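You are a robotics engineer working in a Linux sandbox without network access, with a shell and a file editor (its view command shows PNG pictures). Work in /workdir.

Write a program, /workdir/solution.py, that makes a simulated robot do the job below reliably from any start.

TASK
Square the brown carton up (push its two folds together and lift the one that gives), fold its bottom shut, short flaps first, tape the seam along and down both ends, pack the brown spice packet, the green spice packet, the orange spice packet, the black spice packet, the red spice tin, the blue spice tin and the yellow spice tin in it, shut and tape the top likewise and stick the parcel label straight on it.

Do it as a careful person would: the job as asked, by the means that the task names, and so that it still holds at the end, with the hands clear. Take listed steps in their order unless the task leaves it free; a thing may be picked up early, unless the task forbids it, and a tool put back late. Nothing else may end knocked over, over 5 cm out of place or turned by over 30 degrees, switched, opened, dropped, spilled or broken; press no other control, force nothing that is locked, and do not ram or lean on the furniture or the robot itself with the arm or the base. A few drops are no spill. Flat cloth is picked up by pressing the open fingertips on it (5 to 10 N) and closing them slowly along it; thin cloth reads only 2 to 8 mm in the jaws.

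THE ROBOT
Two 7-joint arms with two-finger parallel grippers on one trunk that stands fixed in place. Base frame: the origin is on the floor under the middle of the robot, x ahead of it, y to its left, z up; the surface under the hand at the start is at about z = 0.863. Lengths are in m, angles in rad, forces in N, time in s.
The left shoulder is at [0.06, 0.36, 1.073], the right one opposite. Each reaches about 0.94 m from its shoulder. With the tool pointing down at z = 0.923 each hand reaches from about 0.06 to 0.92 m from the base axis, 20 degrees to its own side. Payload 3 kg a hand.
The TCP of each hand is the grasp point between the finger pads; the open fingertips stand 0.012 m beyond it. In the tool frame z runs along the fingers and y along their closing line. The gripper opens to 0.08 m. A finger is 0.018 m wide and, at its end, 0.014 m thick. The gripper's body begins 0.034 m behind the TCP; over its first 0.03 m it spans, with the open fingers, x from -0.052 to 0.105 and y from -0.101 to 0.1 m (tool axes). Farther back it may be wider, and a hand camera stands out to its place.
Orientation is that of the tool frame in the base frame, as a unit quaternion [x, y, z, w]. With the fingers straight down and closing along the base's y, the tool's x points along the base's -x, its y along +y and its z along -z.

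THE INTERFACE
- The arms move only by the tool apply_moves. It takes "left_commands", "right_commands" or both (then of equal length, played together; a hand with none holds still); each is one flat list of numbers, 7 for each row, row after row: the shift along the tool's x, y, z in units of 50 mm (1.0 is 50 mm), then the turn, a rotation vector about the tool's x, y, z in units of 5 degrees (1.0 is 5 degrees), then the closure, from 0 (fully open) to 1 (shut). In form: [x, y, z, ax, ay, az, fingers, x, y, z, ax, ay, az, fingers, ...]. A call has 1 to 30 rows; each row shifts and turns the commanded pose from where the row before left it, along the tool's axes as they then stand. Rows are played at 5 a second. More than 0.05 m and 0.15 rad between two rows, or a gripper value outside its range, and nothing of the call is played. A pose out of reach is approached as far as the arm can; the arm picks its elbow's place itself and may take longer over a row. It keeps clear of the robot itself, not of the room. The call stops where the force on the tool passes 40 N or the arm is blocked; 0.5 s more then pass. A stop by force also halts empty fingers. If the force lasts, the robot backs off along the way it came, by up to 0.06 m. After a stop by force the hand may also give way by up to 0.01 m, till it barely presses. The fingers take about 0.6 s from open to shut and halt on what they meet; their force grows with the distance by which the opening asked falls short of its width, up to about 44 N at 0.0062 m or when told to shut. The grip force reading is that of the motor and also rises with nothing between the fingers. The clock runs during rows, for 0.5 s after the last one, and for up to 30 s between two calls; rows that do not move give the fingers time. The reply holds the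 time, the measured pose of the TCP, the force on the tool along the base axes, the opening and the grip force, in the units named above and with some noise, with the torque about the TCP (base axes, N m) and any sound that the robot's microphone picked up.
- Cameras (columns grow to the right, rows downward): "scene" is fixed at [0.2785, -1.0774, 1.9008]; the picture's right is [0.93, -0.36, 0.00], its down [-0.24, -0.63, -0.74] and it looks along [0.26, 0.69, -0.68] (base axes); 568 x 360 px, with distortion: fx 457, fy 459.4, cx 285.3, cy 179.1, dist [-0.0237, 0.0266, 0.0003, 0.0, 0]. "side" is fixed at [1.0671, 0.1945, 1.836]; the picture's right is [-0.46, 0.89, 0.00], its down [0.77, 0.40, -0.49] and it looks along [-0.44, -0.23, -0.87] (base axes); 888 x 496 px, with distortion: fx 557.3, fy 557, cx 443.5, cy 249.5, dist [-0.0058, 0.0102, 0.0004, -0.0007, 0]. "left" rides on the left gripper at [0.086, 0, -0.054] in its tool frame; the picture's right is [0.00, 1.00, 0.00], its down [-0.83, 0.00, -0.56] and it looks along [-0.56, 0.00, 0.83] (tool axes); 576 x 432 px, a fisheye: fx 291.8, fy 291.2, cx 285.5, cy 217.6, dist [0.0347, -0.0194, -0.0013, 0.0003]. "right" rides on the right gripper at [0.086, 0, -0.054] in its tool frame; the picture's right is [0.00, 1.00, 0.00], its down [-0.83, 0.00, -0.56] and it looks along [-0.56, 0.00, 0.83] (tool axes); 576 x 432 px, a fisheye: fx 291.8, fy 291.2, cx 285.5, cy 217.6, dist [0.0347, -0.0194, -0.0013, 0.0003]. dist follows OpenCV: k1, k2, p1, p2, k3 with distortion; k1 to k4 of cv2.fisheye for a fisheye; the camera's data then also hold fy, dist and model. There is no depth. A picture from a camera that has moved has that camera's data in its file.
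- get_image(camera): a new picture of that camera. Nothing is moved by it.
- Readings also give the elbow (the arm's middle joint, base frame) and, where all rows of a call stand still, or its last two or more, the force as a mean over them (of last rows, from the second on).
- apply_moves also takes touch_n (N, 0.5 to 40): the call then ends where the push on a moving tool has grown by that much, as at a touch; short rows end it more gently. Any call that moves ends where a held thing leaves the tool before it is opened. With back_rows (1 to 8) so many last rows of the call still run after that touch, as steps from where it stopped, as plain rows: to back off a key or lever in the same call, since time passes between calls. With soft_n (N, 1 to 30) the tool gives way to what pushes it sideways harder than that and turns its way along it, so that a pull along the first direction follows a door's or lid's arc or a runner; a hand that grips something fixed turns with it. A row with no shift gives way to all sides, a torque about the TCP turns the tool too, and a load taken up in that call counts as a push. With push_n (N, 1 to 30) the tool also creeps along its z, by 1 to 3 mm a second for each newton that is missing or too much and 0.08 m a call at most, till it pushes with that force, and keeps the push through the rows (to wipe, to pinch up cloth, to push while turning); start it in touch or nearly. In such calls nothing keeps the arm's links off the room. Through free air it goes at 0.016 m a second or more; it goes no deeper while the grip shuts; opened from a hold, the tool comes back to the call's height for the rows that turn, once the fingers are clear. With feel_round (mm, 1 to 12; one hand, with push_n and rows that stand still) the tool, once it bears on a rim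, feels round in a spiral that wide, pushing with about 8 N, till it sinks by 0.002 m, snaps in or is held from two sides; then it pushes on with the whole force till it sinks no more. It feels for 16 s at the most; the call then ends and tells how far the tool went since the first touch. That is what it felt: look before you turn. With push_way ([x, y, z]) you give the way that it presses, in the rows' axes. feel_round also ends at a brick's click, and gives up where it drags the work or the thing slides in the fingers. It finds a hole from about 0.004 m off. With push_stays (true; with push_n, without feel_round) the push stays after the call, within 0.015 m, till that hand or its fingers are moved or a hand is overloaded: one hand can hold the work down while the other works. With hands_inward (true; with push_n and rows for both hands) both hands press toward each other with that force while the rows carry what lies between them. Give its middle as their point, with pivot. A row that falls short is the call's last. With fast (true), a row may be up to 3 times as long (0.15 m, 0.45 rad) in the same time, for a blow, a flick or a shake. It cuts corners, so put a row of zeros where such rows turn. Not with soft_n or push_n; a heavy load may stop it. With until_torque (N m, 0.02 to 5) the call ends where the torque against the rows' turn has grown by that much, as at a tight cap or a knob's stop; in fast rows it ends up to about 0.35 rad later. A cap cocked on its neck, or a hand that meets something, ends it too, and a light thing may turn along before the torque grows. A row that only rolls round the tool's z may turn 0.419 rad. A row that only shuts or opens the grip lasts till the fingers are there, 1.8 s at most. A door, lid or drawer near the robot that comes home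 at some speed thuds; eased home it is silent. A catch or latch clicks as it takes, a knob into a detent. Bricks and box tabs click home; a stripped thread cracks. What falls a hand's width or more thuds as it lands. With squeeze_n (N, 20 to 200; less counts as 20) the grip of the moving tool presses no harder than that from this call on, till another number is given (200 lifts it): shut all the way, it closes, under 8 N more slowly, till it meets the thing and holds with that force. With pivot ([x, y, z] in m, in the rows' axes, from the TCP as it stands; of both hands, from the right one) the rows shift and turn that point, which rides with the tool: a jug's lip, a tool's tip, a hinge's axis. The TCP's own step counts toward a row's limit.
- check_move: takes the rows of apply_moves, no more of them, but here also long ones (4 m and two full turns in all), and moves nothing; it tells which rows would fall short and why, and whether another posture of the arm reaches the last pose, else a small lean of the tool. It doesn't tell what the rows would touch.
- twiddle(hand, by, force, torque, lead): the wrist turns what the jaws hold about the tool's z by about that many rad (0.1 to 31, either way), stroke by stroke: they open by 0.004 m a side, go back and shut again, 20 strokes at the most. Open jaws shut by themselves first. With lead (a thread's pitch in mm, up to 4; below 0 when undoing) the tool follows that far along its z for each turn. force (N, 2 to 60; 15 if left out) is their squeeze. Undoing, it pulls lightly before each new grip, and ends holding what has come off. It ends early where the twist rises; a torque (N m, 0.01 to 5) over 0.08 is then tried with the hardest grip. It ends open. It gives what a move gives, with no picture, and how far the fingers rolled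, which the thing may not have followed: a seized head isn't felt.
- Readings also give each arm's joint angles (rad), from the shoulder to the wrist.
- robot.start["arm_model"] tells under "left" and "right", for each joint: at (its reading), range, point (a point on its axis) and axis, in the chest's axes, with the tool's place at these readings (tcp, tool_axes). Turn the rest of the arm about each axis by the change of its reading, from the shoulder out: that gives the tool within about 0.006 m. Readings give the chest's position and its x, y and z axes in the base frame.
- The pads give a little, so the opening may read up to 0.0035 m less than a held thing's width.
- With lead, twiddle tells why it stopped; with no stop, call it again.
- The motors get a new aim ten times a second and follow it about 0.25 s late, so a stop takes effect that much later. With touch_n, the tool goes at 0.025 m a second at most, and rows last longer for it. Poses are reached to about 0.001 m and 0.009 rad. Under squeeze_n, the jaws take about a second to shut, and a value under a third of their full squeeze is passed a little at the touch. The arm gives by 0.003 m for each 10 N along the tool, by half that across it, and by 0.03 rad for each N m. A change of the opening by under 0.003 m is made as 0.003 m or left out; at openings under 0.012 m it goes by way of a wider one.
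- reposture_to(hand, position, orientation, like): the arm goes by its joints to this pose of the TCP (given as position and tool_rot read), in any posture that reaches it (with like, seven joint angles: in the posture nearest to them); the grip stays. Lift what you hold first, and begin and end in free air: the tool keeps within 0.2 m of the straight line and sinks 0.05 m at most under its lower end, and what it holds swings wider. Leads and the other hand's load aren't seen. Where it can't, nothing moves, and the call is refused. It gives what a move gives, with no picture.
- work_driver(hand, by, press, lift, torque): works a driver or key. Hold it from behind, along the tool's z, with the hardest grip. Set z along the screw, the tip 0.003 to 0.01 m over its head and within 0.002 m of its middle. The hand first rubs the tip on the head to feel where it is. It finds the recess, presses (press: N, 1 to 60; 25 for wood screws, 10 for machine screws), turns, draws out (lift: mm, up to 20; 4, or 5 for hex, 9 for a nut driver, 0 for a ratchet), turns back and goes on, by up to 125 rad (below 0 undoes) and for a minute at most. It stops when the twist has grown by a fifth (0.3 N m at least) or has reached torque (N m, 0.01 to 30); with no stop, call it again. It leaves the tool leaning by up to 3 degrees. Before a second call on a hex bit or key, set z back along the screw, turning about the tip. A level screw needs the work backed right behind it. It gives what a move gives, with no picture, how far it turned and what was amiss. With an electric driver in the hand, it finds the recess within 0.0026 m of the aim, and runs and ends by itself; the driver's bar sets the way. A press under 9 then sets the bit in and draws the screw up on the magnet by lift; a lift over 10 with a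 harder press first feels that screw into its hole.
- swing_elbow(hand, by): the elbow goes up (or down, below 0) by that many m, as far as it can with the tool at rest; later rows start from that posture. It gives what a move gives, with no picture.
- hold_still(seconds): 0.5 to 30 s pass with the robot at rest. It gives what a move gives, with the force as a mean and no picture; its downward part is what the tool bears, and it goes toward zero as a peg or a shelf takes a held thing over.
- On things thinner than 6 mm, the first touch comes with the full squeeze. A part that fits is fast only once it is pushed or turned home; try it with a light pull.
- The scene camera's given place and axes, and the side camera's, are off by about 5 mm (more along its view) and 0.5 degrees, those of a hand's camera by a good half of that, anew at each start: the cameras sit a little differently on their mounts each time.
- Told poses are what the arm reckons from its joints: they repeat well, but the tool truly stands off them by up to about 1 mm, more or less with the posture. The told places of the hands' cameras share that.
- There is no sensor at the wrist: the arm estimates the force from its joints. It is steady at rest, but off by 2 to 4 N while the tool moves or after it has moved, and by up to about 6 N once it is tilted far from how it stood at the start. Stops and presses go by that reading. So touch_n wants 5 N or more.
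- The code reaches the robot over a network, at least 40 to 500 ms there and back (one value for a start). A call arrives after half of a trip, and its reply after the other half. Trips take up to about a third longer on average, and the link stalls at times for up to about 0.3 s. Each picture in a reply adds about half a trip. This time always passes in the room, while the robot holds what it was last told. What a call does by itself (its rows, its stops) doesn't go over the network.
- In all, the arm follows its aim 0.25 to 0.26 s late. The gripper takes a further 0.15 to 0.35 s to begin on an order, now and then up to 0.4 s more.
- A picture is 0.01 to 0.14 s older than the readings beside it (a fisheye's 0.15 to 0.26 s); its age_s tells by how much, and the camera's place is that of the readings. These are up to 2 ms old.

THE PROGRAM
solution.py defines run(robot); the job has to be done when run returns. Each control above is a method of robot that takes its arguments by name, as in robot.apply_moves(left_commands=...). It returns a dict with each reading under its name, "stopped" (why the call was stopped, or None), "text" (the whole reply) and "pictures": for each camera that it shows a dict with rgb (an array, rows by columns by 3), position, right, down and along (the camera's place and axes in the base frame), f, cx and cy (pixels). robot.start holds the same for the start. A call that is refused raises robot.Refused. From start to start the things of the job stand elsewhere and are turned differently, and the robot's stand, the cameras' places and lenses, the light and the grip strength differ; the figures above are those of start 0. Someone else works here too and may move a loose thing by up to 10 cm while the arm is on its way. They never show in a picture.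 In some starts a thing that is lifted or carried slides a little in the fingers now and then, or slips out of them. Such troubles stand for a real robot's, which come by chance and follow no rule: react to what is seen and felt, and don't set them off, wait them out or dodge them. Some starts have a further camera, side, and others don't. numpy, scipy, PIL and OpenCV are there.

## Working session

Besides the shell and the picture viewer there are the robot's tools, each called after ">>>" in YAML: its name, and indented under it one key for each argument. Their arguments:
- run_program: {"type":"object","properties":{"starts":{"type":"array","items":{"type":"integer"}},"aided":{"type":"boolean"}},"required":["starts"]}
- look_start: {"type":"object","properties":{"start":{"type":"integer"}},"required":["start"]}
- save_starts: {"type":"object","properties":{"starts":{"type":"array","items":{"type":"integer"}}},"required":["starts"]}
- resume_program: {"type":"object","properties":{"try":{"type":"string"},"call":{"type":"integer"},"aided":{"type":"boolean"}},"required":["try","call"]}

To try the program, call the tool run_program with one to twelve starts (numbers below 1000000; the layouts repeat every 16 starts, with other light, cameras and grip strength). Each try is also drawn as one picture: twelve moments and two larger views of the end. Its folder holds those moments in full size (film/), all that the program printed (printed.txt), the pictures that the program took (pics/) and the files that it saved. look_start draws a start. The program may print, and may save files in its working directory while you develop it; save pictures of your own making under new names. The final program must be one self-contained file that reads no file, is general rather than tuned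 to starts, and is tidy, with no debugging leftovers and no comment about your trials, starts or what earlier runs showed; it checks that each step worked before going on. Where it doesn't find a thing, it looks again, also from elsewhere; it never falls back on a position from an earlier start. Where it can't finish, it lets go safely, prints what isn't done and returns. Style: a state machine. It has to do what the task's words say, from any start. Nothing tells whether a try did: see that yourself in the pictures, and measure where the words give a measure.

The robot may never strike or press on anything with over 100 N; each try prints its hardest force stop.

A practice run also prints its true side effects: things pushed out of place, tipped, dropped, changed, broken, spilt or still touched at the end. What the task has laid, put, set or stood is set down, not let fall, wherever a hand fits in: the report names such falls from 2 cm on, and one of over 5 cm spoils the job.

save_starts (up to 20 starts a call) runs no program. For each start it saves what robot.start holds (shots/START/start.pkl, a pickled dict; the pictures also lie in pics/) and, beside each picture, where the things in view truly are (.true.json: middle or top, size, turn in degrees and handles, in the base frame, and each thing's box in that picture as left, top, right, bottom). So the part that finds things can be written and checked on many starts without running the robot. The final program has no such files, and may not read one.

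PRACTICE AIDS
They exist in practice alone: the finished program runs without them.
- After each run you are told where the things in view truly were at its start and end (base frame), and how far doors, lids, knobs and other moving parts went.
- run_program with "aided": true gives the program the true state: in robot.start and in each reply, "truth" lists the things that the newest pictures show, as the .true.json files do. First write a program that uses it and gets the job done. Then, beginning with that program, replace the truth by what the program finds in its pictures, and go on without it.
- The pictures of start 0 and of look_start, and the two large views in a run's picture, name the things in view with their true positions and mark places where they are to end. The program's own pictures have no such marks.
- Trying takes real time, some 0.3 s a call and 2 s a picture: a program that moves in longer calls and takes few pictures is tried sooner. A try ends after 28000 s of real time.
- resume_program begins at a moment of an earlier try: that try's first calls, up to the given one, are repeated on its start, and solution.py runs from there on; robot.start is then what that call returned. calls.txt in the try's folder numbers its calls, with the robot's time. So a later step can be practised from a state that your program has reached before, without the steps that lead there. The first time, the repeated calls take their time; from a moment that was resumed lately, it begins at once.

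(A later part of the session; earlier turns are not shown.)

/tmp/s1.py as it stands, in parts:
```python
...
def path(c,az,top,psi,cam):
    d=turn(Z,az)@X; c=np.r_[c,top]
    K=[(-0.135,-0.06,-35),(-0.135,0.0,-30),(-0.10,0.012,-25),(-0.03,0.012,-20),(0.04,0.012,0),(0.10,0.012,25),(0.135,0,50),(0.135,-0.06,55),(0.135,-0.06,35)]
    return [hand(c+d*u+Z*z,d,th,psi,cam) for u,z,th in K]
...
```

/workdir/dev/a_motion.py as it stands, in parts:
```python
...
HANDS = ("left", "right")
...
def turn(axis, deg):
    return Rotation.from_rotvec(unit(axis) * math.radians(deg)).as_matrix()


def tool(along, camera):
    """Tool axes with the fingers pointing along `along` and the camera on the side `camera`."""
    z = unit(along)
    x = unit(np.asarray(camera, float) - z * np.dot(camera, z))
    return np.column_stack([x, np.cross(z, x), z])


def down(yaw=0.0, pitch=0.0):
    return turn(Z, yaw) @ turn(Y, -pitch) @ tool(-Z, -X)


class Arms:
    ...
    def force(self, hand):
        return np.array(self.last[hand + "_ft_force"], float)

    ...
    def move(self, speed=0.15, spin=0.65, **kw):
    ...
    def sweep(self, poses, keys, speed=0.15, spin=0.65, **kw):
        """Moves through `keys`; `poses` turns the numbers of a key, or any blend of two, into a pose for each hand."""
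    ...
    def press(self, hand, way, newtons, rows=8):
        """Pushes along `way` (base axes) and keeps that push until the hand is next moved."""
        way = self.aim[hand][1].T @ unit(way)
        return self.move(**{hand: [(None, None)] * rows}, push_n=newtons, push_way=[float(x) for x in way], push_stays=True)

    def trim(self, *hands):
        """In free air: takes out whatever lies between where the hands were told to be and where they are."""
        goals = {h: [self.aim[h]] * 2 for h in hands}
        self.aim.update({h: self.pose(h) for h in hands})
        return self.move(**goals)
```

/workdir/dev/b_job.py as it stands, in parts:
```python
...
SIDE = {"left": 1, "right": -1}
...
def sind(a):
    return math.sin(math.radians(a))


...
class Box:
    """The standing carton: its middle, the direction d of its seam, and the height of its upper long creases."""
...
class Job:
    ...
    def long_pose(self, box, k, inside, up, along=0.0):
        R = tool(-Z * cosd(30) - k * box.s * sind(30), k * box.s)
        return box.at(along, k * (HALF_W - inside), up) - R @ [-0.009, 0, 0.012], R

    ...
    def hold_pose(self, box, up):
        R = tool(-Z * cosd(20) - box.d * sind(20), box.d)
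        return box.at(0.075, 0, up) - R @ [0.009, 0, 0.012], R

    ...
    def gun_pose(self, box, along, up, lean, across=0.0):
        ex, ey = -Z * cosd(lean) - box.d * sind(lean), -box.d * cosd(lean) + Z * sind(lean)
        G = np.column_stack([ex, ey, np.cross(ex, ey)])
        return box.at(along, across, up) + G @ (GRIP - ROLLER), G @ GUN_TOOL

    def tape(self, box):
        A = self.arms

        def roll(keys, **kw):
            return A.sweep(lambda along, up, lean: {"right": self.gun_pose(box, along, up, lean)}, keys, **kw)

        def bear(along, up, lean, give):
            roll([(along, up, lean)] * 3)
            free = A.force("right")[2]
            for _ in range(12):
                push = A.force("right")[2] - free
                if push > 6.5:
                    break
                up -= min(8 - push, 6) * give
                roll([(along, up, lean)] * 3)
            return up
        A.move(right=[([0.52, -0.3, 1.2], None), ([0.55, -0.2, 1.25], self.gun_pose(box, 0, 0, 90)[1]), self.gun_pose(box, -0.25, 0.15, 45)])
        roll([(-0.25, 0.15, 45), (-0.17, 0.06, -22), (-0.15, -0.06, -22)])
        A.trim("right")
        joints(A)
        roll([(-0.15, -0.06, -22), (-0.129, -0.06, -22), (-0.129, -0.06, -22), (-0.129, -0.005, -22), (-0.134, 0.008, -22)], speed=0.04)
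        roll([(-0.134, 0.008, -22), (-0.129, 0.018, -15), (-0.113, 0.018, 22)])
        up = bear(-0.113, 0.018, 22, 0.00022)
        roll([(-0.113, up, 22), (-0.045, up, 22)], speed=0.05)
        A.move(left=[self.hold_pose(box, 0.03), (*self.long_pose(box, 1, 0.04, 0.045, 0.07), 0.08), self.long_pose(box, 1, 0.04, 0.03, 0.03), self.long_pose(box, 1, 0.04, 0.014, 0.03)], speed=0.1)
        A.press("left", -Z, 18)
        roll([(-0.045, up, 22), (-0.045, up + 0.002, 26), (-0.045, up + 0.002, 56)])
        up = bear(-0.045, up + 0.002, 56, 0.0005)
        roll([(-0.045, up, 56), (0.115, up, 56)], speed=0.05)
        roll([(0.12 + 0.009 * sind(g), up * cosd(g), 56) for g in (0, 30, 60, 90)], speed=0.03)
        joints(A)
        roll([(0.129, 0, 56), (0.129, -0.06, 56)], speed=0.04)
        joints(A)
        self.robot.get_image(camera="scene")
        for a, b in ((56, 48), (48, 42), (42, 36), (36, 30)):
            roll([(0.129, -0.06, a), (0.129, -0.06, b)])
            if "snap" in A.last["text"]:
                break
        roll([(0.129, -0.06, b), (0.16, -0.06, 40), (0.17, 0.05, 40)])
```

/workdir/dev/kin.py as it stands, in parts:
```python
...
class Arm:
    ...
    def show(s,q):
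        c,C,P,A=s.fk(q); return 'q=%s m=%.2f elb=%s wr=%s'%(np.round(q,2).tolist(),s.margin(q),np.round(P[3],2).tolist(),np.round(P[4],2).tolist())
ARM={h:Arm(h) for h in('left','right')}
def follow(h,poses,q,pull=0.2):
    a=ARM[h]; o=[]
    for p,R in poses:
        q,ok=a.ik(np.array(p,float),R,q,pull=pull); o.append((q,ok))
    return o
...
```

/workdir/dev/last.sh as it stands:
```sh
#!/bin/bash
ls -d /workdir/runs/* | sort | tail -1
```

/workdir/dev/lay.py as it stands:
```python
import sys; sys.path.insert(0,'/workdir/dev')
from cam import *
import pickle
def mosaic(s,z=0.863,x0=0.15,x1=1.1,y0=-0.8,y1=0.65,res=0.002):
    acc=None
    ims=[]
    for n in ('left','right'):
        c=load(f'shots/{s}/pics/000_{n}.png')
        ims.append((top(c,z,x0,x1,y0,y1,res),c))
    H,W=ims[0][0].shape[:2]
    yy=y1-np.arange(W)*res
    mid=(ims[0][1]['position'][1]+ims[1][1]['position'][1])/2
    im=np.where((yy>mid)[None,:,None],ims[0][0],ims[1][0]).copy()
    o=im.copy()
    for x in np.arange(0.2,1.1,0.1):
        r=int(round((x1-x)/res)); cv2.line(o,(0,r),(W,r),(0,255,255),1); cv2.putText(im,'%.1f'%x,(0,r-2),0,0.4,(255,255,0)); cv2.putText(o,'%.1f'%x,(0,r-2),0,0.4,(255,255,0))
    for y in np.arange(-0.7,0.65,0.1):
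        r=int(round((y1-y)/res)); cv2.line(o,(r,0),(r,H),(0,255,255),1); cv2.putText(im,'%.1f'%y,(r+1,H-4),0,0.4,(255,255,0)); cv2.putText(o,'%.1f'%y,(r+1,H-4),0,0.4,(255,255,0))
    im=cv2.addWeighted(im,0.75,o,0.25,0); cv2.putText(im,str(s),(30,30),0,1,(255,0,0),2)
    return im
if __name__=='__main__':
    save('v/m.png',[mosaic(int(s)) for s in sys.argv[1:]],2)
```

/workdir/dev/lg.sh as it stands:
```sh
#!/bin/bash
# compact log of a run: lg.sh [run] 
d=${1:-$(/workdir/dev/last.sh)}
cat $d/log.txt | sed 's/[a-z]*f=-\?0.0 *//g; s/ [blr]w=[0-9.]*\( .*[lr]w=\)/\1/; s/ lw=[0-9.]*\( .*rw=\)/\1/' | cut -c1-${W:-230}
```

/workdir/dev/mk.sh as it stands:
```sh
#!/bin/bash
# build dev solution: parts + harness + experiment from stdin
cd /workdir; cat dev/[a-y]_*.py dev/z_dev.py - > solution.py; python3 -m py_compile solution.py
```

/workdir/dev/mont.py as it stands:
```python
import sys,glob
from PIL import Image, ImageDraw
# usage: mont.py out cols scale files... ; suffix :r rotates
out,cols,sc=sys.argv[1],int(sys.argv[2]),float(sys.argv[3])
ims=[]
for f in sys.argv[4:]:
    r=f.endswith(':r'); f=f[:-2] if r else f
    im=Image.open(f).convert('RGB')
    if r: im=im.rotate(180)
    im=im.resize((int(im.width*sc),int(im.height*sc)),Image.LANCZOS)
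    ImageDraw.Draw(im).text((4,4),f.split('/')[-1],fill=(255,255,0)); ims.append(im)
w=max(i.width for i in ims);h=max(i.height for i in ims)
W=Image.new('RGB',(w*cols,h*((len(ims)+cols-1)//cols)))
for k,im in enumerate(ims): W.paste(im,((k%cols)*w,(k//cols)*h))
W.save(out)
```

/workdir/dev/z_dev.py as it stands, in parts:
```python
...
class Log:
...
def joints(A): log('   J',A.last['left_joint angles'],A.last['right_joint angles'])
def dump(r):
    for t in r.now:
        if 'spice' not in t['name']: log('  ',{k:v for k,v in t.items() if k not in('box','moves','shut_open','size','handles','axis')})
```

View /workdir/v/l1.png

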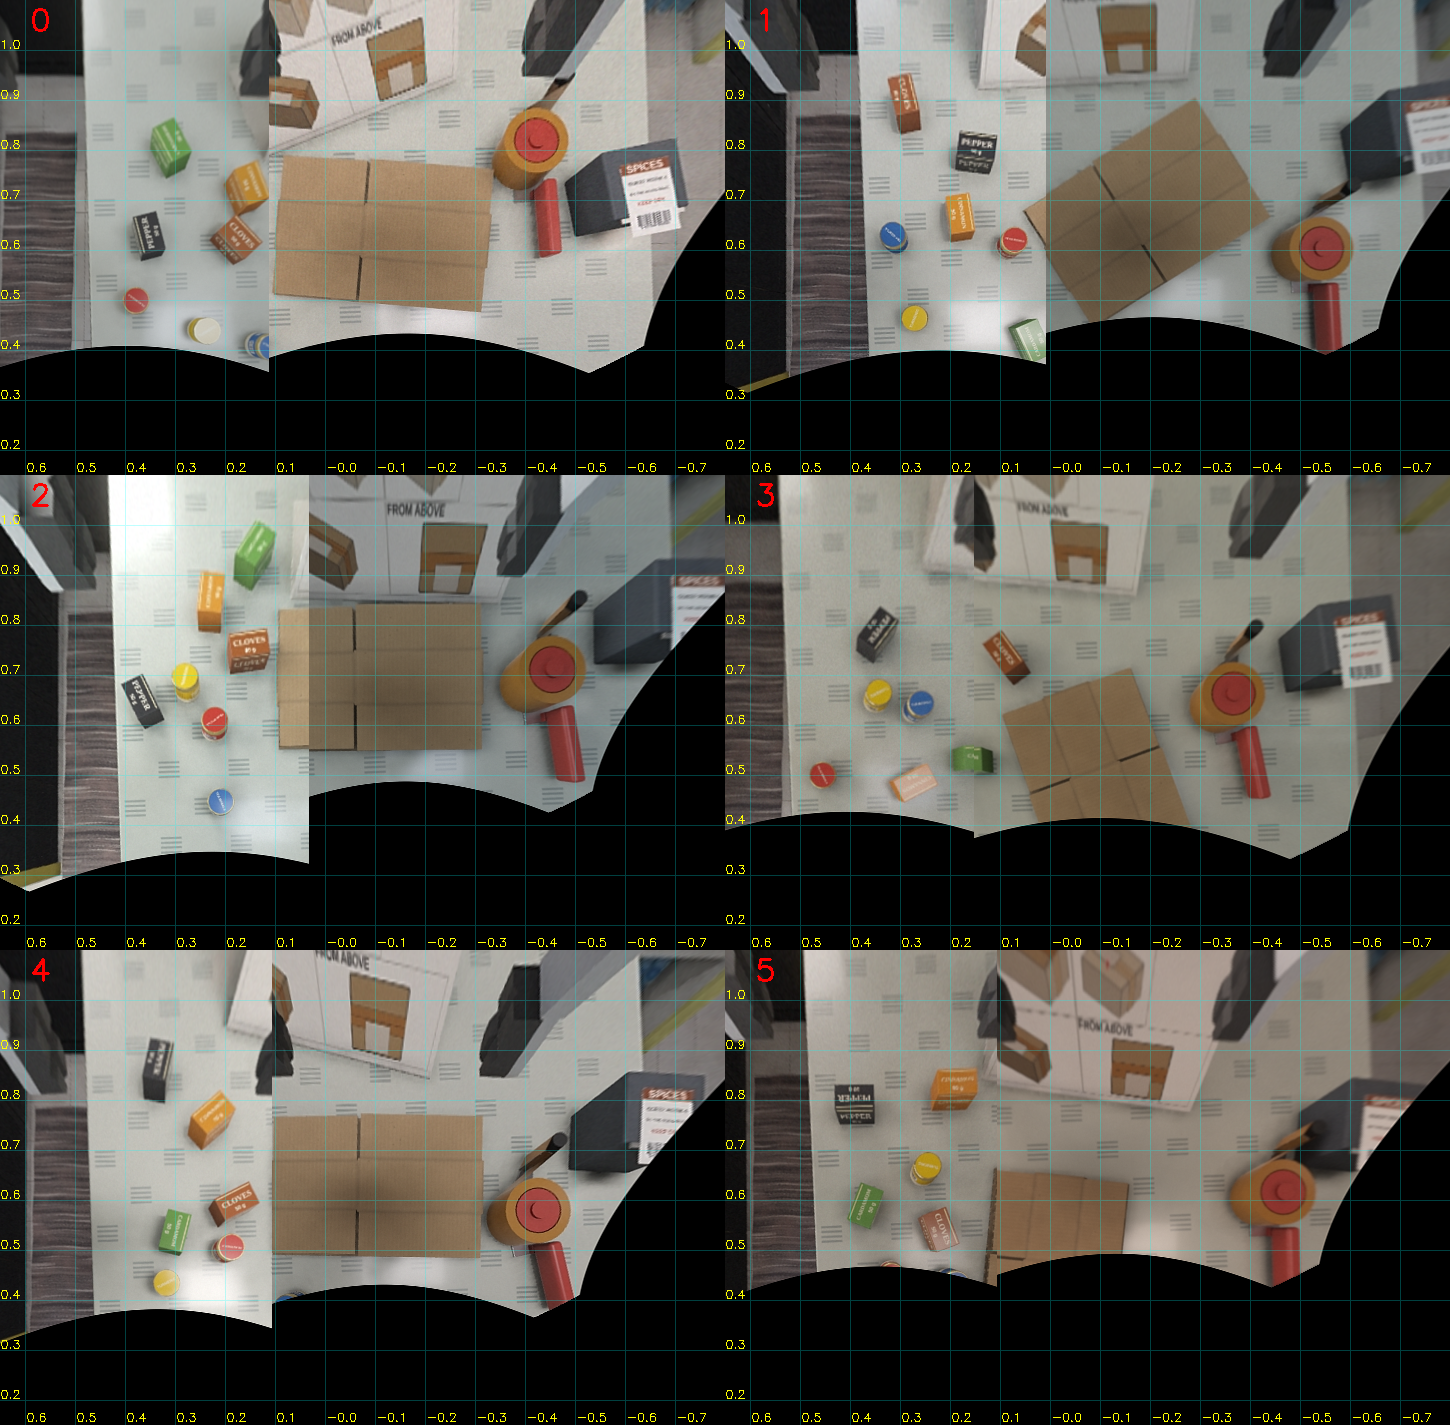

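View /workdir/v/l2.png

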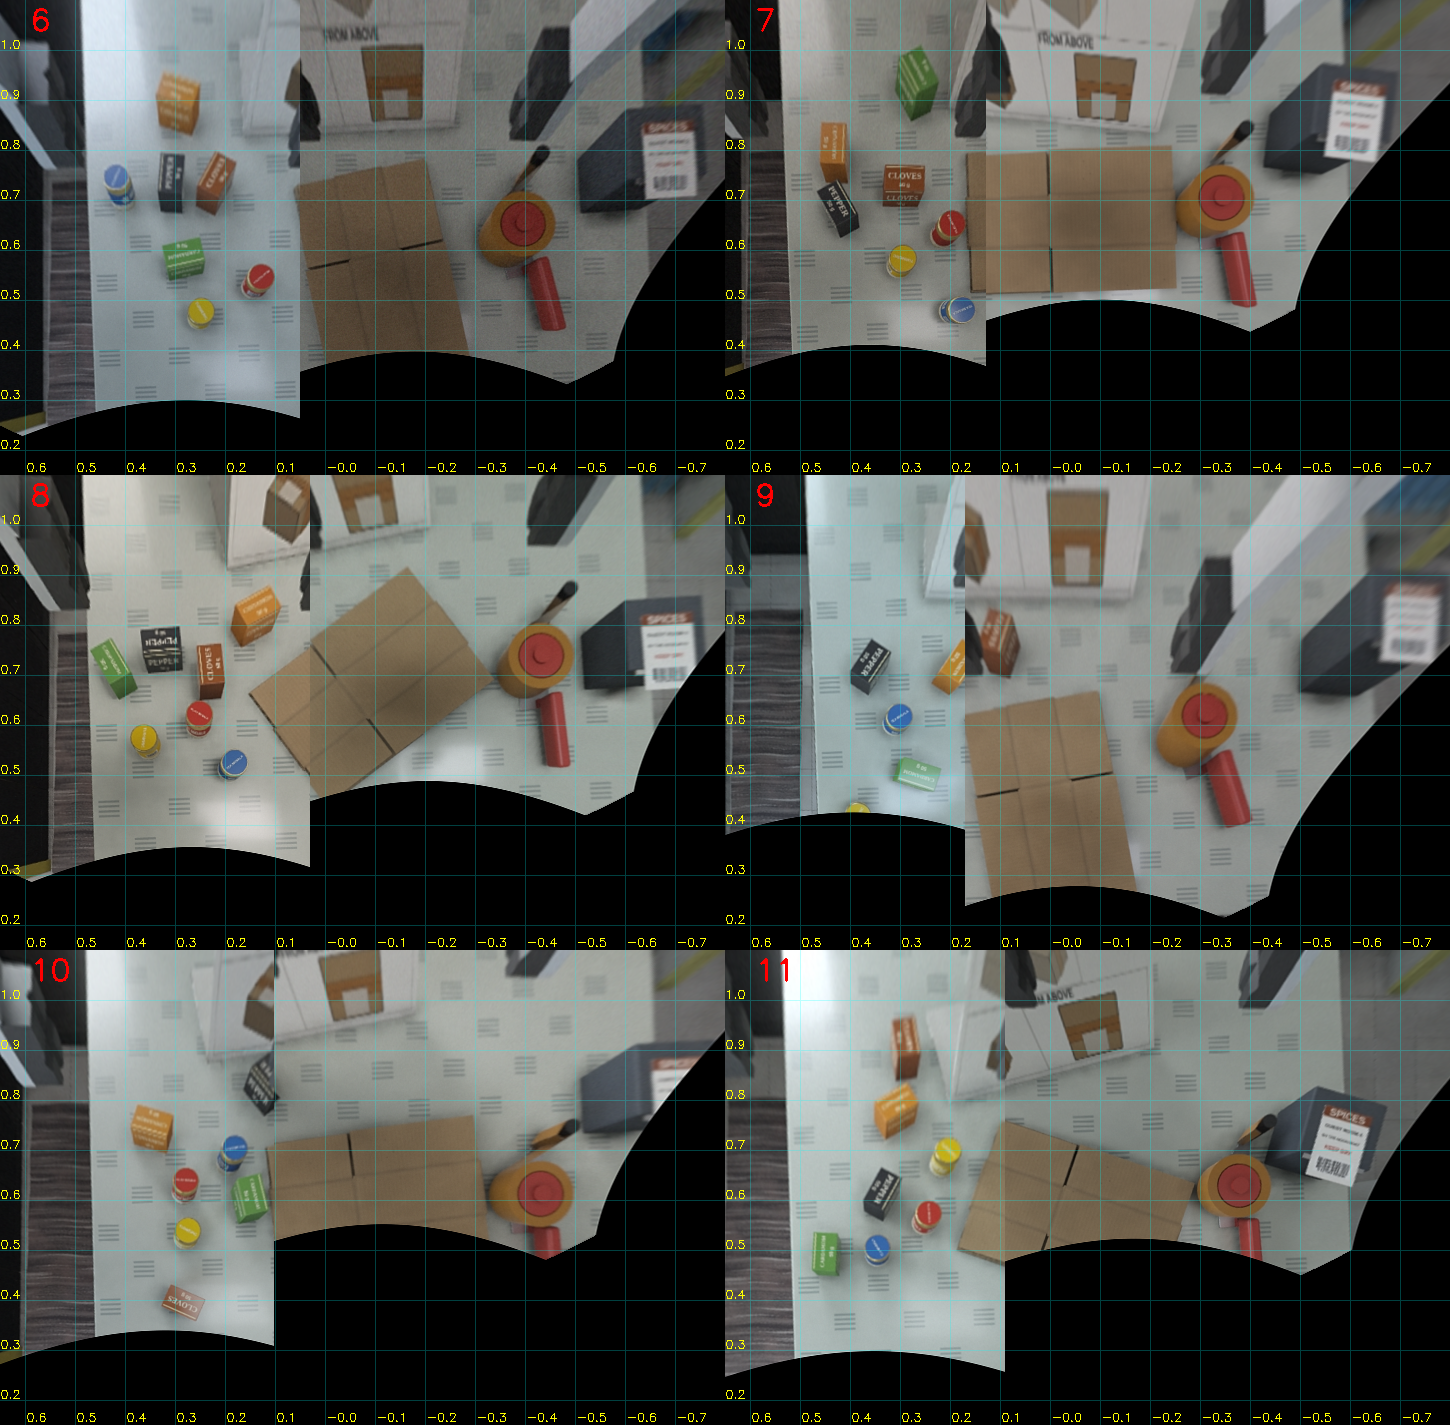

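View /workdir/v/l3.png

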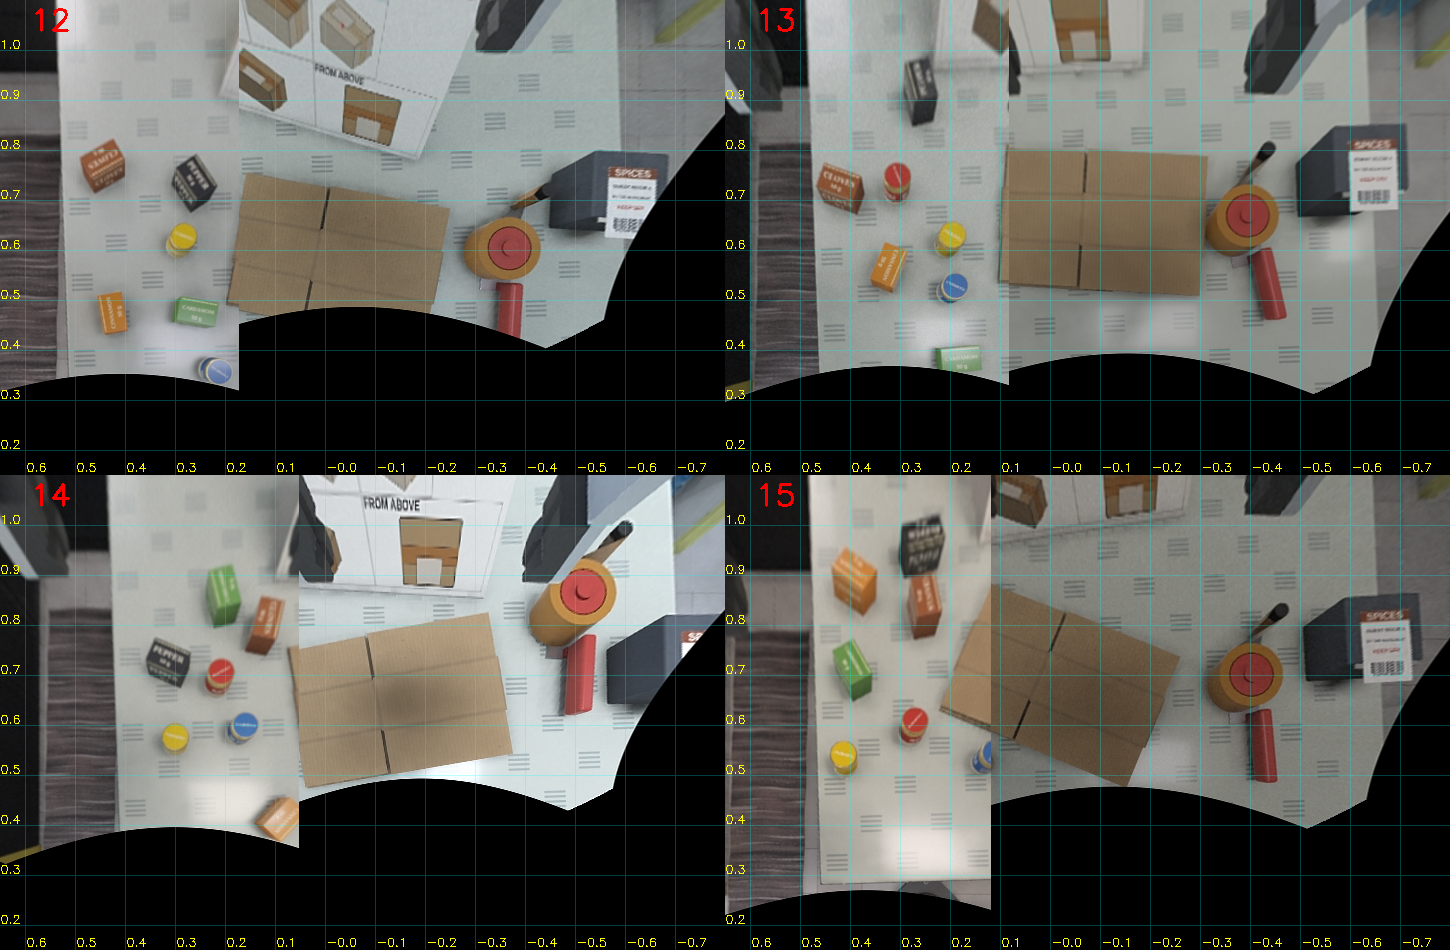

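```bash
cd /workdir
cat > /tmp/ik2.py <<'E'
import sys; sys.path.insert(0,'/workdir/dev')
from kin import *
exec(open('/workdir/dev/a_motion.py').read()); exec(open('/workdir/dev/b_job.py').read())
box=Box((0.537,0.032),170,0.187)
def pose(k,roll,tilt,h,sgn):
    cam=turn(box.s,sgn*roll)@(-Z)
    R=tool(-k*box.s,cam)@turn(Y,tilt)
    return box.centre+k*0.1*box.s+h*Z,R
for sgn in (1,-1):
  for h,k in SIDE.items():
    print(h,sgn,'cam at 90:',np.round(turn(box.s,sgn*90)@(-Z),1))
    for y0 in (1,-1):
        q=ARM[h].at
        yaw=(80 if k>0 else -100)
        if y0<0: yaw=yaw-360*np.sign(yaw)
        pre=[(box.centre+k*0.2*box.s+0.3*Z,down(yaw*t)) for t in np.linspace(0,1,12)]
        pre+=[pose(k,0,t,0.12,sgn) for t in np.linspace(90,25,6)]
        pre+=[pose(k,0,0,0.19,sgn)]+[pose(k,r,0,0.19,sgn) for r in np.linspace(0,180,7)]+[pose(k,180,-22,0.07,sgn)]
        o=follow(h,pre,q)
        print('  y0',y0,''.join('.' if ok else 'X' for _,ok in o))
        for i in (11,17,19,22,25,26): print('      ',ARM[h].show(o[i][0]), np.round(pre[i][1][:,2],2))
E
python3 /tmp/ik2.py
```

```text
left 1 cam at 90: [-1.   0.2 -0. ]
  y0 1 ...........................
       q=[-0.1, -0.11, 0.34, 1.96, 0.04, 1.29, 1.62] m=0.46 elb=[0.1, 0.34, 1.4] wr=[0.49, 0.25, 1.37] [ 0.  0. -1.]
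       q=[-0.24, 0.24, 0.39, 2.2, 1.18, 1.2, -2.36] m=0.83 elb=[0.21, 0.37, 1.36] wr=[0.52, 0.3, 1.13] [-0.16 -0.89 -0.42]
       q=[-0.35, 0.28, 0.41, 2.17, 1.4, 1.57, -2.43] m=0.86 elb=[0.22, 0.38, 1.36] wr=[0.53, 0.34, 1.12] [-0.17 -0.98  0.  ]
       q=[-0.33, 0.28, 0.38, 2.17, 1.4, 1.58, -0.86] m=0.86 elb=[0.22, 0.38, 1.36] wr=[0.53, 0.34, 1.12] [-0.17 -0.98  0.  ]
       q=[-0.31, 0.28, 0.36, 2.17, 1.41, 1.58, 0.71] m=0.86 elb=[0.22, 0.38, 1.36] wr=[0.53, 0.34, 1.12] [-0.17 -0.98  0.  ]
       q=[-0.19, 0.37, 0.33, 2.18, 1.22, 1.2, 0.67] m=0.85 elb=[0.25, 0.37, 1.34] wr=[0.53, 0.3, 1.07] [-0.16 -0.91 -0.37]
  y0 -1 .........XXX...............
       q=[2.47, -1.69, -0.79, 1.82, -1.49, 2.36, -3.65] m=0.00 elb=[0.35, 0.52, 1.09] wr=[0.53, 0.31, 1.37] [ 0.  0. -1.]
       q=[1.92, -1.39, -1.67, 2.29, -0.38, 0.7, -1.35] m=0.34 elb=[0.24, 0.63, 1.12] wr=[0.5, 0.34, 1.05] [-0.16 -0.89 -0.42]
       q=[1.89, -1.36, -1.63, 2.28, 0.32, 0.75, -1.84] m=0.37 elb=[0.24, 0.63, 1.13] wr=[0.51, 0.35, 1.08] [-0.17 -0.98  0.  ]
       q=[1.95, -0.94, -1.73, 2.23, 0.82, 0.96, -0.6] m=0.79 elb=[0.23, 0.57, 1.25] wr=[0.52, 0.35, 1.1] [-0.17 -0.98  0.  ]
       q=[2.01, -0.75, -1.82, 2.21, 1.0, 1.1, 0.87] m=0.83 elb=[0.23, 0.53, 1.29] wr=[0.52, 0.35, 1.11] [-0.17 -0.98  0.  ]
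       q=[2.19, -0.75, -1.98, 2.24, 0.75, 0.8, 0.91] m=0.67 elb=[0.26, 0.51, 1.28] wr=[0.52, 0.31, 1.06] [-0.16 -0.91 -0.37]
right 1 cam at 90: [-1.   0.2 -0. ]
  y0 1 ...........................
       q=[-0.47, -0.36, 0.77, 2.1, 0.26, 1.32, 1.95] m=0.13 elb=[0.04, -0.28, 1.39] wr=[0.42, -0.18, 1.37] [ 0.  0. -1.]
       q=[-0.43, 0.09, 0.81, 2.42, 1.69, 0.84, -2.42] m=0.62 elb=[0.16, -0.34, 1.38] wr=[0.43, -0.21, 1.13] [ 0.16  0.89 -0.42]
       q=[-0.52, 0.05, 0.78, 2.47, 1.91, 1.29, -2.56] m=0.57 elb=[0.15, -0.35, 1.39] wr=[0.44, -0.26, 1.13] [0.17 0.98 0.  ]
       q=[-0.54, 0.05, 0.8, 2.47, 1.91, 1.29, -0.99] m=0.57 elb=[0.15, -0.35, 1.39] wr=[0.44, -0.26, 1.13] [0.17 0.98 0.  ]
       q=[-0.56, 0.05, 0.82, 2.47, 1.91, 1.29, 0.58] m=0.57 elb=[0.15, -0.35, 1.39] wr=[0.44, -0.26, 1.13] [0.17 0.98 0.  ]
       q=[-0.47, 0.29, 0.84, 2.4, 1.74, 0.79, 0.52] m=0.64 elb=[0.22, -0.37, 1.36] wr=[0.45, -0.22, 1.08] [ 0.16  0.91 -0.37]
  y0 -1 ...........................
       q=[1.78, -0.67, -1.08, 2.07, -0.58, 1.46, -3.65] m=0.00 elb=[0.17, -0.51, 1.34] wr=[0.45, -0.23, 1.37] [ 0.  0. -1.]
       q=[1.35, 0.11, -0.99, 2.43, 1.76, 0.98, -2.4] m=0.61 elb=[0.14, -0.3, 1.38] wr=[0.43, -0.21, 1.13] [ 0.16  0.89 -0.42]
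       q=[1.26, 0.06, -1.01, 2.47, 1.95, 1.37, -2.54] m=0.56 elb=[0.15, -0.32, 1.39] wr=[0.43, -0.26, 1.13] [0.17 0.98 0.  ]
       q=[1.22, 0.06, -0.97, 2.47, 1.95, 1.36, -0.97] m=0.56 elb=[0.15, -0.32, 1.39] wr=[0.43, -0.26, 1.13] [0.17 0.98 0.  ]
       q=[1.18, 0.06, -0.93, 2.47, 1.94, 1.36, 0.6] m=0.56 elb=[0.15, -0.32, 1.39] wr=[0.43, -0.26, 1.13] [0.17 0.98 0.  ]
       q=[1.2, 0.29, -0.87, 2.42, 1.91, 1.16, 0.62] m=0.61 elb=[0.17, -0.25, 1.36] wr=[0.44, -0.22, 1.08] [ 0.16  0.91 -0.37]
left -1 cam at 90: [ 1.  -0.2 -0. ]
  y0 1 ......................X.XXX
       q=[-0.1, -0.11, 0.34, 1.96, 0.04, 1.29, 1.62] m=0.46 elb=[0.1, 0.34, 1.4] wr=[0.49, 0.25, 1.37] [ 0.  0. -1.]
       q=[-0.24, 0.24, 0.39, 2.2, 1.18, 1.2, -2.36] m=0.83 elb=[0.21, 0.37, 1.36] wr=[0.52, 0.3, 1.13] [-0.16 -0.89 -0.42]
       q=[-0.35, 0.28, 0.41, 2.17, 1.4, 1.57, -2.43] m=0.86 elb=[0.22, 0.38, 1.36] wr=[0.53, 0.34, 1.12] [-0.17 -0.98  0.  ]
       q=[-1.09, 0.67, 1.26, 2.2, 1.07, 1.16, -3.65] m=0.00 elb=[0.23, 0.52, 1.31] wr=[0.53, 0.35, 1.11] [-0.17 -0.98  0.  ]
       q=[-1.31, 1.73, 1.57, 2.31, -0.79, 0.78, -3.65] m=0.00 elb=[0.22, 0.64, 1.02] wr=[0.5, 0.36, 1.05] [-0.17 -0.98  0.  ]
       q=[-1.3, 1.73, 1.45, 2.25, -1.03, 0.9, -3.65] m=0.00 elb=[0.22, 0.64, 1.01] wr=[0.51, 0.37, 1.0] [-0.16 -0.91 -0.37]
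  y0 -1 .........XXX............XXX
       q=[2.47, -1.69, -0.79, 1.82, -1.49, 2.36, -3.65] m=0.00 elb=[0.35, 0.52, 1.09] wr=[0.53, 0.31, 1.37] [ 0.  0. -1.]
       q=[1.92, -1.39, -1.67, 2.29, -0.38, 0.7, -1.35] m=0.34 elb=[0.24, 0.63, 1.12] wr=[0.5, 0.34, 1.05] [-0.16 -0.89 -0.42]
       q=[1.89, -1.36, -1.63, 2.28, 0.32, 0.75, -1.84] m=0.37 elb=[0.24, 0.63, 1.13] wr=[0.51, 0.35, 1.08] [-0.17 -0.98  0.  ]
       q=[1.88, -1.51, -1.61, 2.29, 0.1, 0.72, -3.25] m=0.22 elb=[0.24, 0.64, 1.09] wr=[0.5, 0.35, 1.06] [-0.17 -0.98  0.  ]
       q=[1.83, -1.73, -1.58, 2.31, -0.79, 0.78, -3.65] m=0.00 elb=[0.22, 0.64, 1.02] wr=[0.5, 0.36, 1.05] [-0.17 -0.98  0.  ]
       q=[1.84, -1.73, -1.7, 2.25, -1.03, 0.9, -3.65] m=0.00 elb=[0.22, 0.64, 1.01] wr=[0.51, 0.37, 1.0] [-0.16 -0.91 -0.37]
right -1 cam at 90: [ 1.  -0.2 -0. ]
  y0 1 ......................XXXXX
       q=[-0.47, -0.36, 0.77, 2.1, 0.26, 1.32, 1.95] m=0.13 elb=[0.04, -0.28, 1.39] wr=[0.42, -0.18, 1.37] [ 0.  0. -1.]
       q=[-0.43, 0.09, 0.81, 2.42, 1.69, 0.84, -2.42] m=0.62 elb=[0.16, -0.34, 1.38] wr=[0.43, -0.21, 1.13] [ 0.16  0.89 -0.42]
       q=[-0.52, 0.05, 0.78, 2.47, 1.91, 1.29, -2.56] m=0.57 elb=[0.15, -0.35, 1.39] wr=[0.44, -0.26, 1.13] [0.17 0.98 0.  ]
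       q=[-0.32, 0.04, 0.57, 2.47, 1.91, 1.3, -3.65] m=0.00 elb=[0.15, -0.34, 1.39] wr=[0.44, -0.26, 1.13] [0.17 0.98 0.  ]
       q=[0.06, 0.03, 0.19, 2.47, 1.92, 1.31, -3.65] m=0.00 elb=[0.15, -0.34, 1.39] wr=[0.44, -0.26, 1.13] [0.17 0.98 0.  ]
       q=[0.54, 0.2, -0.2, 2.41, 1.84, 1.01, -3.65] m=0.00 elb=[0.19, -0.3, 1.37] wr=[0.44, -0.22, 1.08] [ 0.16  0.91 -0.37]
  y0 -1 .......................XXXX
       q=[1.78, -0.67, -1.08, 2.07, -0.58, 1.46, -3.65] m=0.00 elb=[0.17, -0.51, 1.34] wr=[0.45, -0.23, 1.37] [ 0.  0. -1.]
       q=[1.35, 0.11, -0.99, 2.43, 1.76, 0.98, -2.4] m=0.61 elb=[0.14, -0.3, 1.38] wr=[0.43, -0.21, 1.13] [ 0.16  0.89 -0.42]
       q=[1.26, 0.06, -1.01, 2.47, 1.95, 1.37, -2.54] m=0.56 elb=[0.15, -0.32, 1.39] wr=[0.43, -0.26, 1.13] [0.17 0.98 0.  ]
       q=[1.77, 1.03, -1.58, 2.56, 2.56, 2.06, -3.65] m=0.00 elb=[0.09, -0.08, 1.24] wr=[0.41, -0.26, 1.1] [0.17 0.98 0.  ]
       q=[2.07, 1.73, -1.4, 2.79, 2.86, 1.91, -3.65] m=0.00 elb=[-0.02, -0.05, 1.01] wr=[0.32, -0.24, 1.03] [0.17 0.98 0.  ]
       q=[1.89, 1.73, -1.45, 2.58, 2.86, 2.18, -3.65] m=0.00 elb=[0.04, -0.04, 1.01] wr=[0.39, -0.22, 1.02] [ 0.16  0.91 -0.37]
```

```bash
cd /workdir; tail -3 runs/033_start12/calls.txt; python3 - <<'E'
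s=open('dev/b_job.py').read()
i=s.index('    def tape(self, box):')
s=s[:i]+'''    def tape(self, box):
        A = self.arms

        def roll(keys, **kw):
            return A.sweep(lambda along, up, lean: {"right": self.gun_pose(box, along, up, lean)}, keys, **kw)

        def bear(along, up, lean, give):
            roll([(along, up, lean)] * 3)
            free = A.force("right")[2]
            for _ in range(12):
                push = A.force("right")[2] - free
                if push > 6.5:
                    break
                up -= min(8 - push, 6) * give
                roll([(along, up, lean)] * 3)
            return up
        A.move(right=[([0.52, -0.3, 1.2], None), ([0.55, -0.2, 1.25], self.gun_pose(box, 0, 0, 90)[1]), self.gun_pose(box, -0.2, 0.15, 45)])
        roll([(-0.2, 0.15, 45), (-0.16, 0.06, -5), (-0.15, -0.065, -5)])
        A.trim("right")
        roll([(-0.15, -0.065, -5), (-0.128, -0.065, -5), (-0.128, -0.065, -5), (-0.128, -0.005, -5), (-0.134, 0.008, -5)], speed=0.04)
        roll([(-0.134, 0.008, -5), (-0.129, 0.018, 0), (-0.113, 0.018, 22)])
        up = bear(-0.113, 0.018, 22, 0.00022)
        roll([(-0.113, up, 22), (-0.045, up, 22)], speed=0.05)
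        A.move(left=[self.hold_pose(box, 0.03), (*self.long_pose(box, 1, 0.04, 0.045, 0.07), 0.08), self.long_pose(box, 1, 0.04, 0.03, 0.03), self.long_pose(box, 1, 0.04, 0.014, 0.03)], speed=0.1)
        A.press("left", -Z, 18)
        roll([(-0.045, up, 22), (-0.045, up + 0.002, 26), (-0.045, up + 0.002, 56)])
        up = bear(-0.045, up + 0.002, 56, 0.0005)
        roll([(-0.045, up, 56), (0.115, up, 56)], speed=0.05)
        roll([(0.115, up, 56), (0.122, up + 0.003, 56), (0.13, 0.014, 56), (0.142, 0.01, 56), (0.143, -0.008, 56)], speed=0.04)
        roll([(0.143, -0.008, 56), (0.129, -0.008, 56), (0.129, -0.065, 56)], speed=0.04)
        roll([(0.129, -0.065, 56), (0.15, -0.065, 56), (0.16, 0.06, 56)], speed=0.1)

    def side_pose(self, box, k, gap, height, roll, tilt):
        R = tool(-k * box.s, turn(box.s, roll) @ -Z) @ turn(Y, tilt)
        return box.centre + k * (0.089 + gap + 0.009 * abs(sind(tilt))) * box.s + height * Z - 0.012 * R[:, 2], R

    def turn_over(self, box):
        def poses(gap, height, roll, tilt):
            return {h: (*self.side_pose(box, k, gap, height, roll, tilt), 0.08) for h, k in SIDE.items()}
        A = self.arms
        A.sweep(poses, [(0.07, 0.27, 0, 90), (0.05, 0.16, 0, 25), (0.015, 0.12, 0, 25)])
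        A.trim(*HANDS)
        A.sweep(poses, [(0.015, 0.12, 0, 25), (-0.004, 0.12, 0, 25)], speed=0.03)
        A.sweep(poses, [(-0.004, 0.12, 0, 25), (-0.004, 0.19, 0, 0)], speed=0.06, spin=0.4)
        self.robot.get_image(camera="scene")
        A.sweep(poses, [(-0.004, 0.19, 0, 0), (-0.004, 0.19, 90, 0)], spin=0.5)
        self.robot.get_image(camera="scene")
        A.sweep(poses, [(-0.004, 0.19, 90, 0), (-0.004, 0.19, 180, 0)], spin=0.5)
        A.sweep(poses, [(-0.004, 0.19, 180, 0), (-0.004, 0.1, 180, -20), (-0.004, 0.075, 180, -20)], speed=0.06, spin=0.4)
        self.robot.get_image(camera="scene")
        A.sweep(poses, [(-0.004, 0.075, 180, -20), (-0.004, 0.068, 180, -20)], speed=0.02)
        A.sweep(poses, [(-0.004, 0.068, 180, -20), (0.04, 0.072, 180, -20), (0.07, 0.2, 180, -30), (0.09, 0.28, 180, -90)], speed=0.1)
'''
open('dev/b_job.py','w').write(s)
E
dev/mk.sh <<'E'
def run(robot):
    r=Log(robot); j=Job(r); A=j.arms
    box=Box((0.537,0.032),171.5,0.187)
    A.move(left=[([0.33,0.15,1.17],down()),([0.5,0.2,1.17],down(-98))],right=[([0.51,-0.3,1.15],down()),([0.5,-0.15,1.17],down(82))])
    joints(A)
    j.turn_over(box)
    joints(A)
    r.get_image(camera='scene')
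    dump(r)
E
```

```text
163 307.0 s apply_moves
164 307.1 s get_image
165 307.2 s get_image
```

>>> resume_program:
  try: "runs/033_start12"
  call: 165
  aided: true

```text
start 12: the program ran to its end; ended at 337 s after 14 calls; force stops 0; side effects: none; picture: runs/034_start12/film.png
truly, at the start (base frame, m): brown carton middle [0.602, 0.064, 0.865], turned -101.0 degrees; spice packet middle [0.744, 0.444, 0.882], turned 120.0 degrees; brown carton inside top [0.558, 0.072, 0.951], turned -101.0 degrees; spice packet middle [0.47, 0.273, 0.882], turned -100.0 degrees; spice packet middle [0.468, 0.425, 0.882], turned 10.0 degrees; spice packet middle [0.712, 0.275, 0.882], turned -146.0 degrees; spice tin middle [0.392, 0.135, 0.882], turned -170.0 degrees; spice tin middle [0.362, 0.234, 0.882], turned -122.0 degrees; spice tin middle [0.604, 0.298, 0.882], turned -111.0 degrees; parcel label middle [0.671, -0.505, 0.938], turned -93.0 degrees; brown carton back top flap middle [0.663, -0.12, 0.875], turned to 0.0 degrees (shut 90.0, open 0.0); brown carton back wall middle [0.571, -0.103, 0.875], turned to 178.0 degrees (shut 90.0, open 0.0); brown carton right top flap middle [0.653, -0.154, 0.868], turned to -0.0 degrees (shut 90.0, open 0.0); brown carton front top flap middle [0.694, 0.047, 0.865], turned to 0.0 degrees (shut 90.0, open 0.0); brown carton back bottom flap middle [0.479, -0.086, 0.875], turned to 0.0 degrees (shut 90.0, open 0.0); brown carton left top flap middle [0.697, 0.082, 0.872], turned to 0.0 degrees (shut 90.0, open 0.0)
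truly, at the end (base frame, m): brown carton middle [0.528, -0.054, 0.915], turned 172.0 degrees; spice packet middle [0.744, 0.444, 0.882], turned 120.0 degrees; brown carton inside top [0.54, 0.032, 0.871], turned 172.0 degrees; spice packet middle [0.47, 0.273, 0.882], turned -100.0 degrees; spice packet middle [0.468, 0.425, 0.882], turned 10.0 degrees; spice packet middle [0.712, 0.275, 0.882], turned -146.0 degrees; spice tin middle [0.392, 0.135, 0.882], turned -170.0 degrees; spice tin middle [0.362, 0.234, 0.882], turned -122.0 degrees; spice tin middle [0.604, 0.298, 0.882], turned -111.0 degrees; parcel label middle [0.671, -0.505, 0.938], turned -93.0 degrees; brown carton back top flap middle [0.55, 0.117, 1.009], turned to 1.3 degrees (shut 90.0, open 0.0); brown carton front top flap middle [0.528, -0.053, 1.009], turned to 1.5 degrees (shut 90.0, open 0.0); brown carton back wall middle [0.551, 0.118, 0.915], turned to 90.8 degrees (shut 90.0, open 0.0); brown carton right top flap middle [0.418, 0.05, 1.005], turned to -0.1 degrees (shut 90.0, open 0.0); brown carton left top flap middle [0.66, 0.015, 1.005], turned to 0.1 degrees (shut 90.0, open 0.0); brown carton front bottom flap middle [0.534, -0.011, 0.865], turned to 90.2 degrees (shut 90.0, open 0.0)
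truly, parts that move: brown carton back top flap turns from 90 (shut) to 0 (open) degrees: 0 at the start, 0 to 1.3 on the way, 1.3 at the end; brown carton back wall turns from 90 (shut) to 0 (open) degrees: 178 at the start, 90.8 to 178 on the way, 90.8 at the end; brown carton right top flap turns from 90 (shut) to 0 (open) degrees: -0 at the start, -0.1 to -0 on the way, -0.1 at the end; brown carton front top flap turns from 90 (shut) to 0 (open) degrees: 0 at the start, 0 to 1.5 on the way, 1.5 at the end; brown carton back bottom flap turns from 90 (shut) to 0 (open) degrees: 0 at the start, 0 to 90.3 on the way, 90.2 at the end; brown carton left top flap turns from 90 (shut) to 0 (open) degrees: 0 at the start, 0 to 0.1 on the way, 0.1 at the end; brown carton left bottom flap turns from 90 (shut) to 0 (open) degrees: 90 at the start, 89.9 to 90 on the way, 89.9 at the end; brown carton front bottom flap turns from 90 (shut) to 0 (open) degrees: 90.3 at the start, 90.2 to 90.3 on the way, 90.2 at the end
```

```bash
cd /workdir; W=200 dev/lg.sh | cut -c1-170; P=runs/034_start12/pics; python3 dev/mont.py v/m.png 2 1.3 $P/*scene.png
```

```text
#1  t312 L(0.5004,0.2000,1.1696) F(-2.6,-1.2,-1.7) o0.0801 R(0.5000,-0.1491,1.1695) F(-0.6,1.1,-1.2) o0.0500 C(0.524,-0.054,0.999) y-8 t90 bbf=90.3 fbf=90.2 lbf=90.0 lw=8
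   J [0.101, -0.297, 0.218, 2.128, 0.066, 1.309, -1.415] [0.021, -0.253, 0.384, 2.072, 0.094, 1.304, -1.07]
#2  t316 L(0.5542,0.1495,0.9876) F(-0.5,-2.9,0.7) o0.0801 R(0.5186,-0.0850,0.9874) F(-0.5,-1.4,-2.6) o0.0801 C(0.524,-0.054,0.999) y-8 t90 bbf=90.3 btf=1.3 bw=90.8 fbf=90
#3  t316 L(0.5537,0.1499,0.9886) F(0.4,-2.4,1.1) o0.0801 R(0.5194,-0.0853,0.9888) F(0.8,-1.4,-2.2) o0.0801 C(0.524,-0.054,0.999) y-8 t90 bbf=90.3 btf=1.3 bw=90.8 fbf=90.2
#4  t318 L(0.5529,0.1348,0.9888) F(0.1,5.7,0.0) o0.0801 R(0.5228,-0.0696,0.9879) F(-0.5,-11.5,-2.6) o0.0801 C(0.524,-0.053,0.999) y-8 t90 bbf=90.3 btf=1.2 bw=90.8 fbf=90.
#5  t320 L(0.5519,0.1325,1.0530) F(1.5,4.7,-0.2) o0.0801 R(0.5231,-0.0672,1.0529) F(0.4,-10.3,-3.6) o0.0801 C(0.523,-0.053,1.048) y-9 t90 bbf=90.3 btf=1.1 bw=90.8 fbf=90.
#6 img scene C(0.523,-0.053,1.048) y-9 t90 bbf=90.3 btf=1.1 bw=90.8 fbf=90.2 ftf=0.6 rbf=90.0
#7  t324 L(0.5524,0.1323,1.0534) F(1.0,4.4,0.0) o0.0801 R(0.5229,-0.0673,1.0527) F(-1.0,-11.2,-3.4) o0.0801 C(0.520,-0.053,1.055) y-24 t90 bbf=90.2 btf=1.1 bw=90.8 fbf=90
#8 img scene C(0.520,-0.053,1.055) y-24 t90 bbf=90.2 btf=1.1 bw=90.8 fbf=90.2 ftf=0.6 rbf=90.0
#9  t328 L(0.5527,0.1330,1.0527) F(1.9,3.9,-0.2) o0.0801 R(0.5230,-0.0667,1.0531) F(-1.6,-10.5,-2.1) o0.0801 C(0.527,-0.053,1.058) y172 t90 bbf=90.2 btf=1.1 bw=90.8 fbf=9
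#10  t331 L(0.5527,0.1344,0.9436) F(1.0,4.7,0.8) o0.0801 R(0.5228,-0.0692,0.9429) F(-1.7,-9.7,-1.3) o0.0801 C(0.528,-0.054,0.915) y172 t90 bbf=90.2 btf=1.3 bw=90.8 fbf=90
#11 img scene C(0.528,-0.054,0.915) y172 t90 bbf=90.2 btf=1.3 bw=90.8 fbf=90.2 ftf=1.5 lbf=89.9 rbf=89.9
#12  t332 L(0.5523,0.1347,0.9356) F(1.7,5.5,0.9) o0.0801 R(0.5232,-0.0694,0.9362) F(-1.4,-10.7,-0.6) o0.0801 C(0.528,-0.054,0.915) y172 t90 bbf=90.2 btf=1.3 bw=90.8 fbf=9
#13  t337 L(0.5640,0.2189,1.1555) F(0.0,-1.9,-1.3) o0.0801 R(0.5099,-0.1547,1.1553) F(-1.3,1.4,-0.6) o0.0801 C(0.528,-0.054,0.915) y172 t90 bbf=90.2 btf=1.3 bw=90.8 fbf=9
   J [0.068, -0.12, 0.194, 1.988, 0.028, 1.274, 1.677] [-0.024, -0.23, 0.412, 2.086, 0.099, 1.265, 2.065]
#14 img scene C(0.528,-0.054,0.915) y172 t90 bbf=90.2 btf=1.3 bw=90.8 fbf=90.2 ftf=1.5 ltf=0.1 rtf=-0.1
   {'name': 'brown carton', 'centre': [0.528, -0.054, 0.915], 'yaw': 172.0, 'tilt': 90, 'foot_top_z': [0.865, 0.966]}
   {'name': 'parcel label', 'centre': [0.671, -0.505, 0.938], 'yaw': -93.0, 'tilt': 0, 'foot_top_z': [0.937, 0.939]}
   {'name': 'brown carton back top flap', 'centre': [0.55, 0.117, 1.009], 'pivot': [0.551, 0.118, 0.966], 'now': 1.3}
   {'name': 'brown carton front top flap', 'centre': [0.528, -0.053, 1.009], 'pivot': [0.528, -0.054, 0.966], 'now': 1.5}
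   {'name': 'brown carton back wall', 'centre': [0.551, 0.118, 0.915], 'pivot': [0.432, 0.134, 0.915], 'now': 90.8}
   {'name': 'brown carton right top flap', 'centre': [0.418, 0.05, 1.005], 'pivot': [0.418, 0.05, 0.962], 'now': -0.1}
   {'name': 'brown carton left top flap', 'centre': [0.66, 0.015, 1.005], 'pivot': [0.66, 0.015, 0.962], 'now': 0.1}
   {'name': 'brown carton back bottom flap', 'centre': [0.544, 0.076, 0.865], 'pivot': [0.551, 0.118, 0.865], 'now': 90.2}
   {'name': 'brown carton front bottom flap', 'centre': [0.534, -0.011, 0.865], 'pivot': [0.528, -0.054, 0.865], 'now': 90.2}
```

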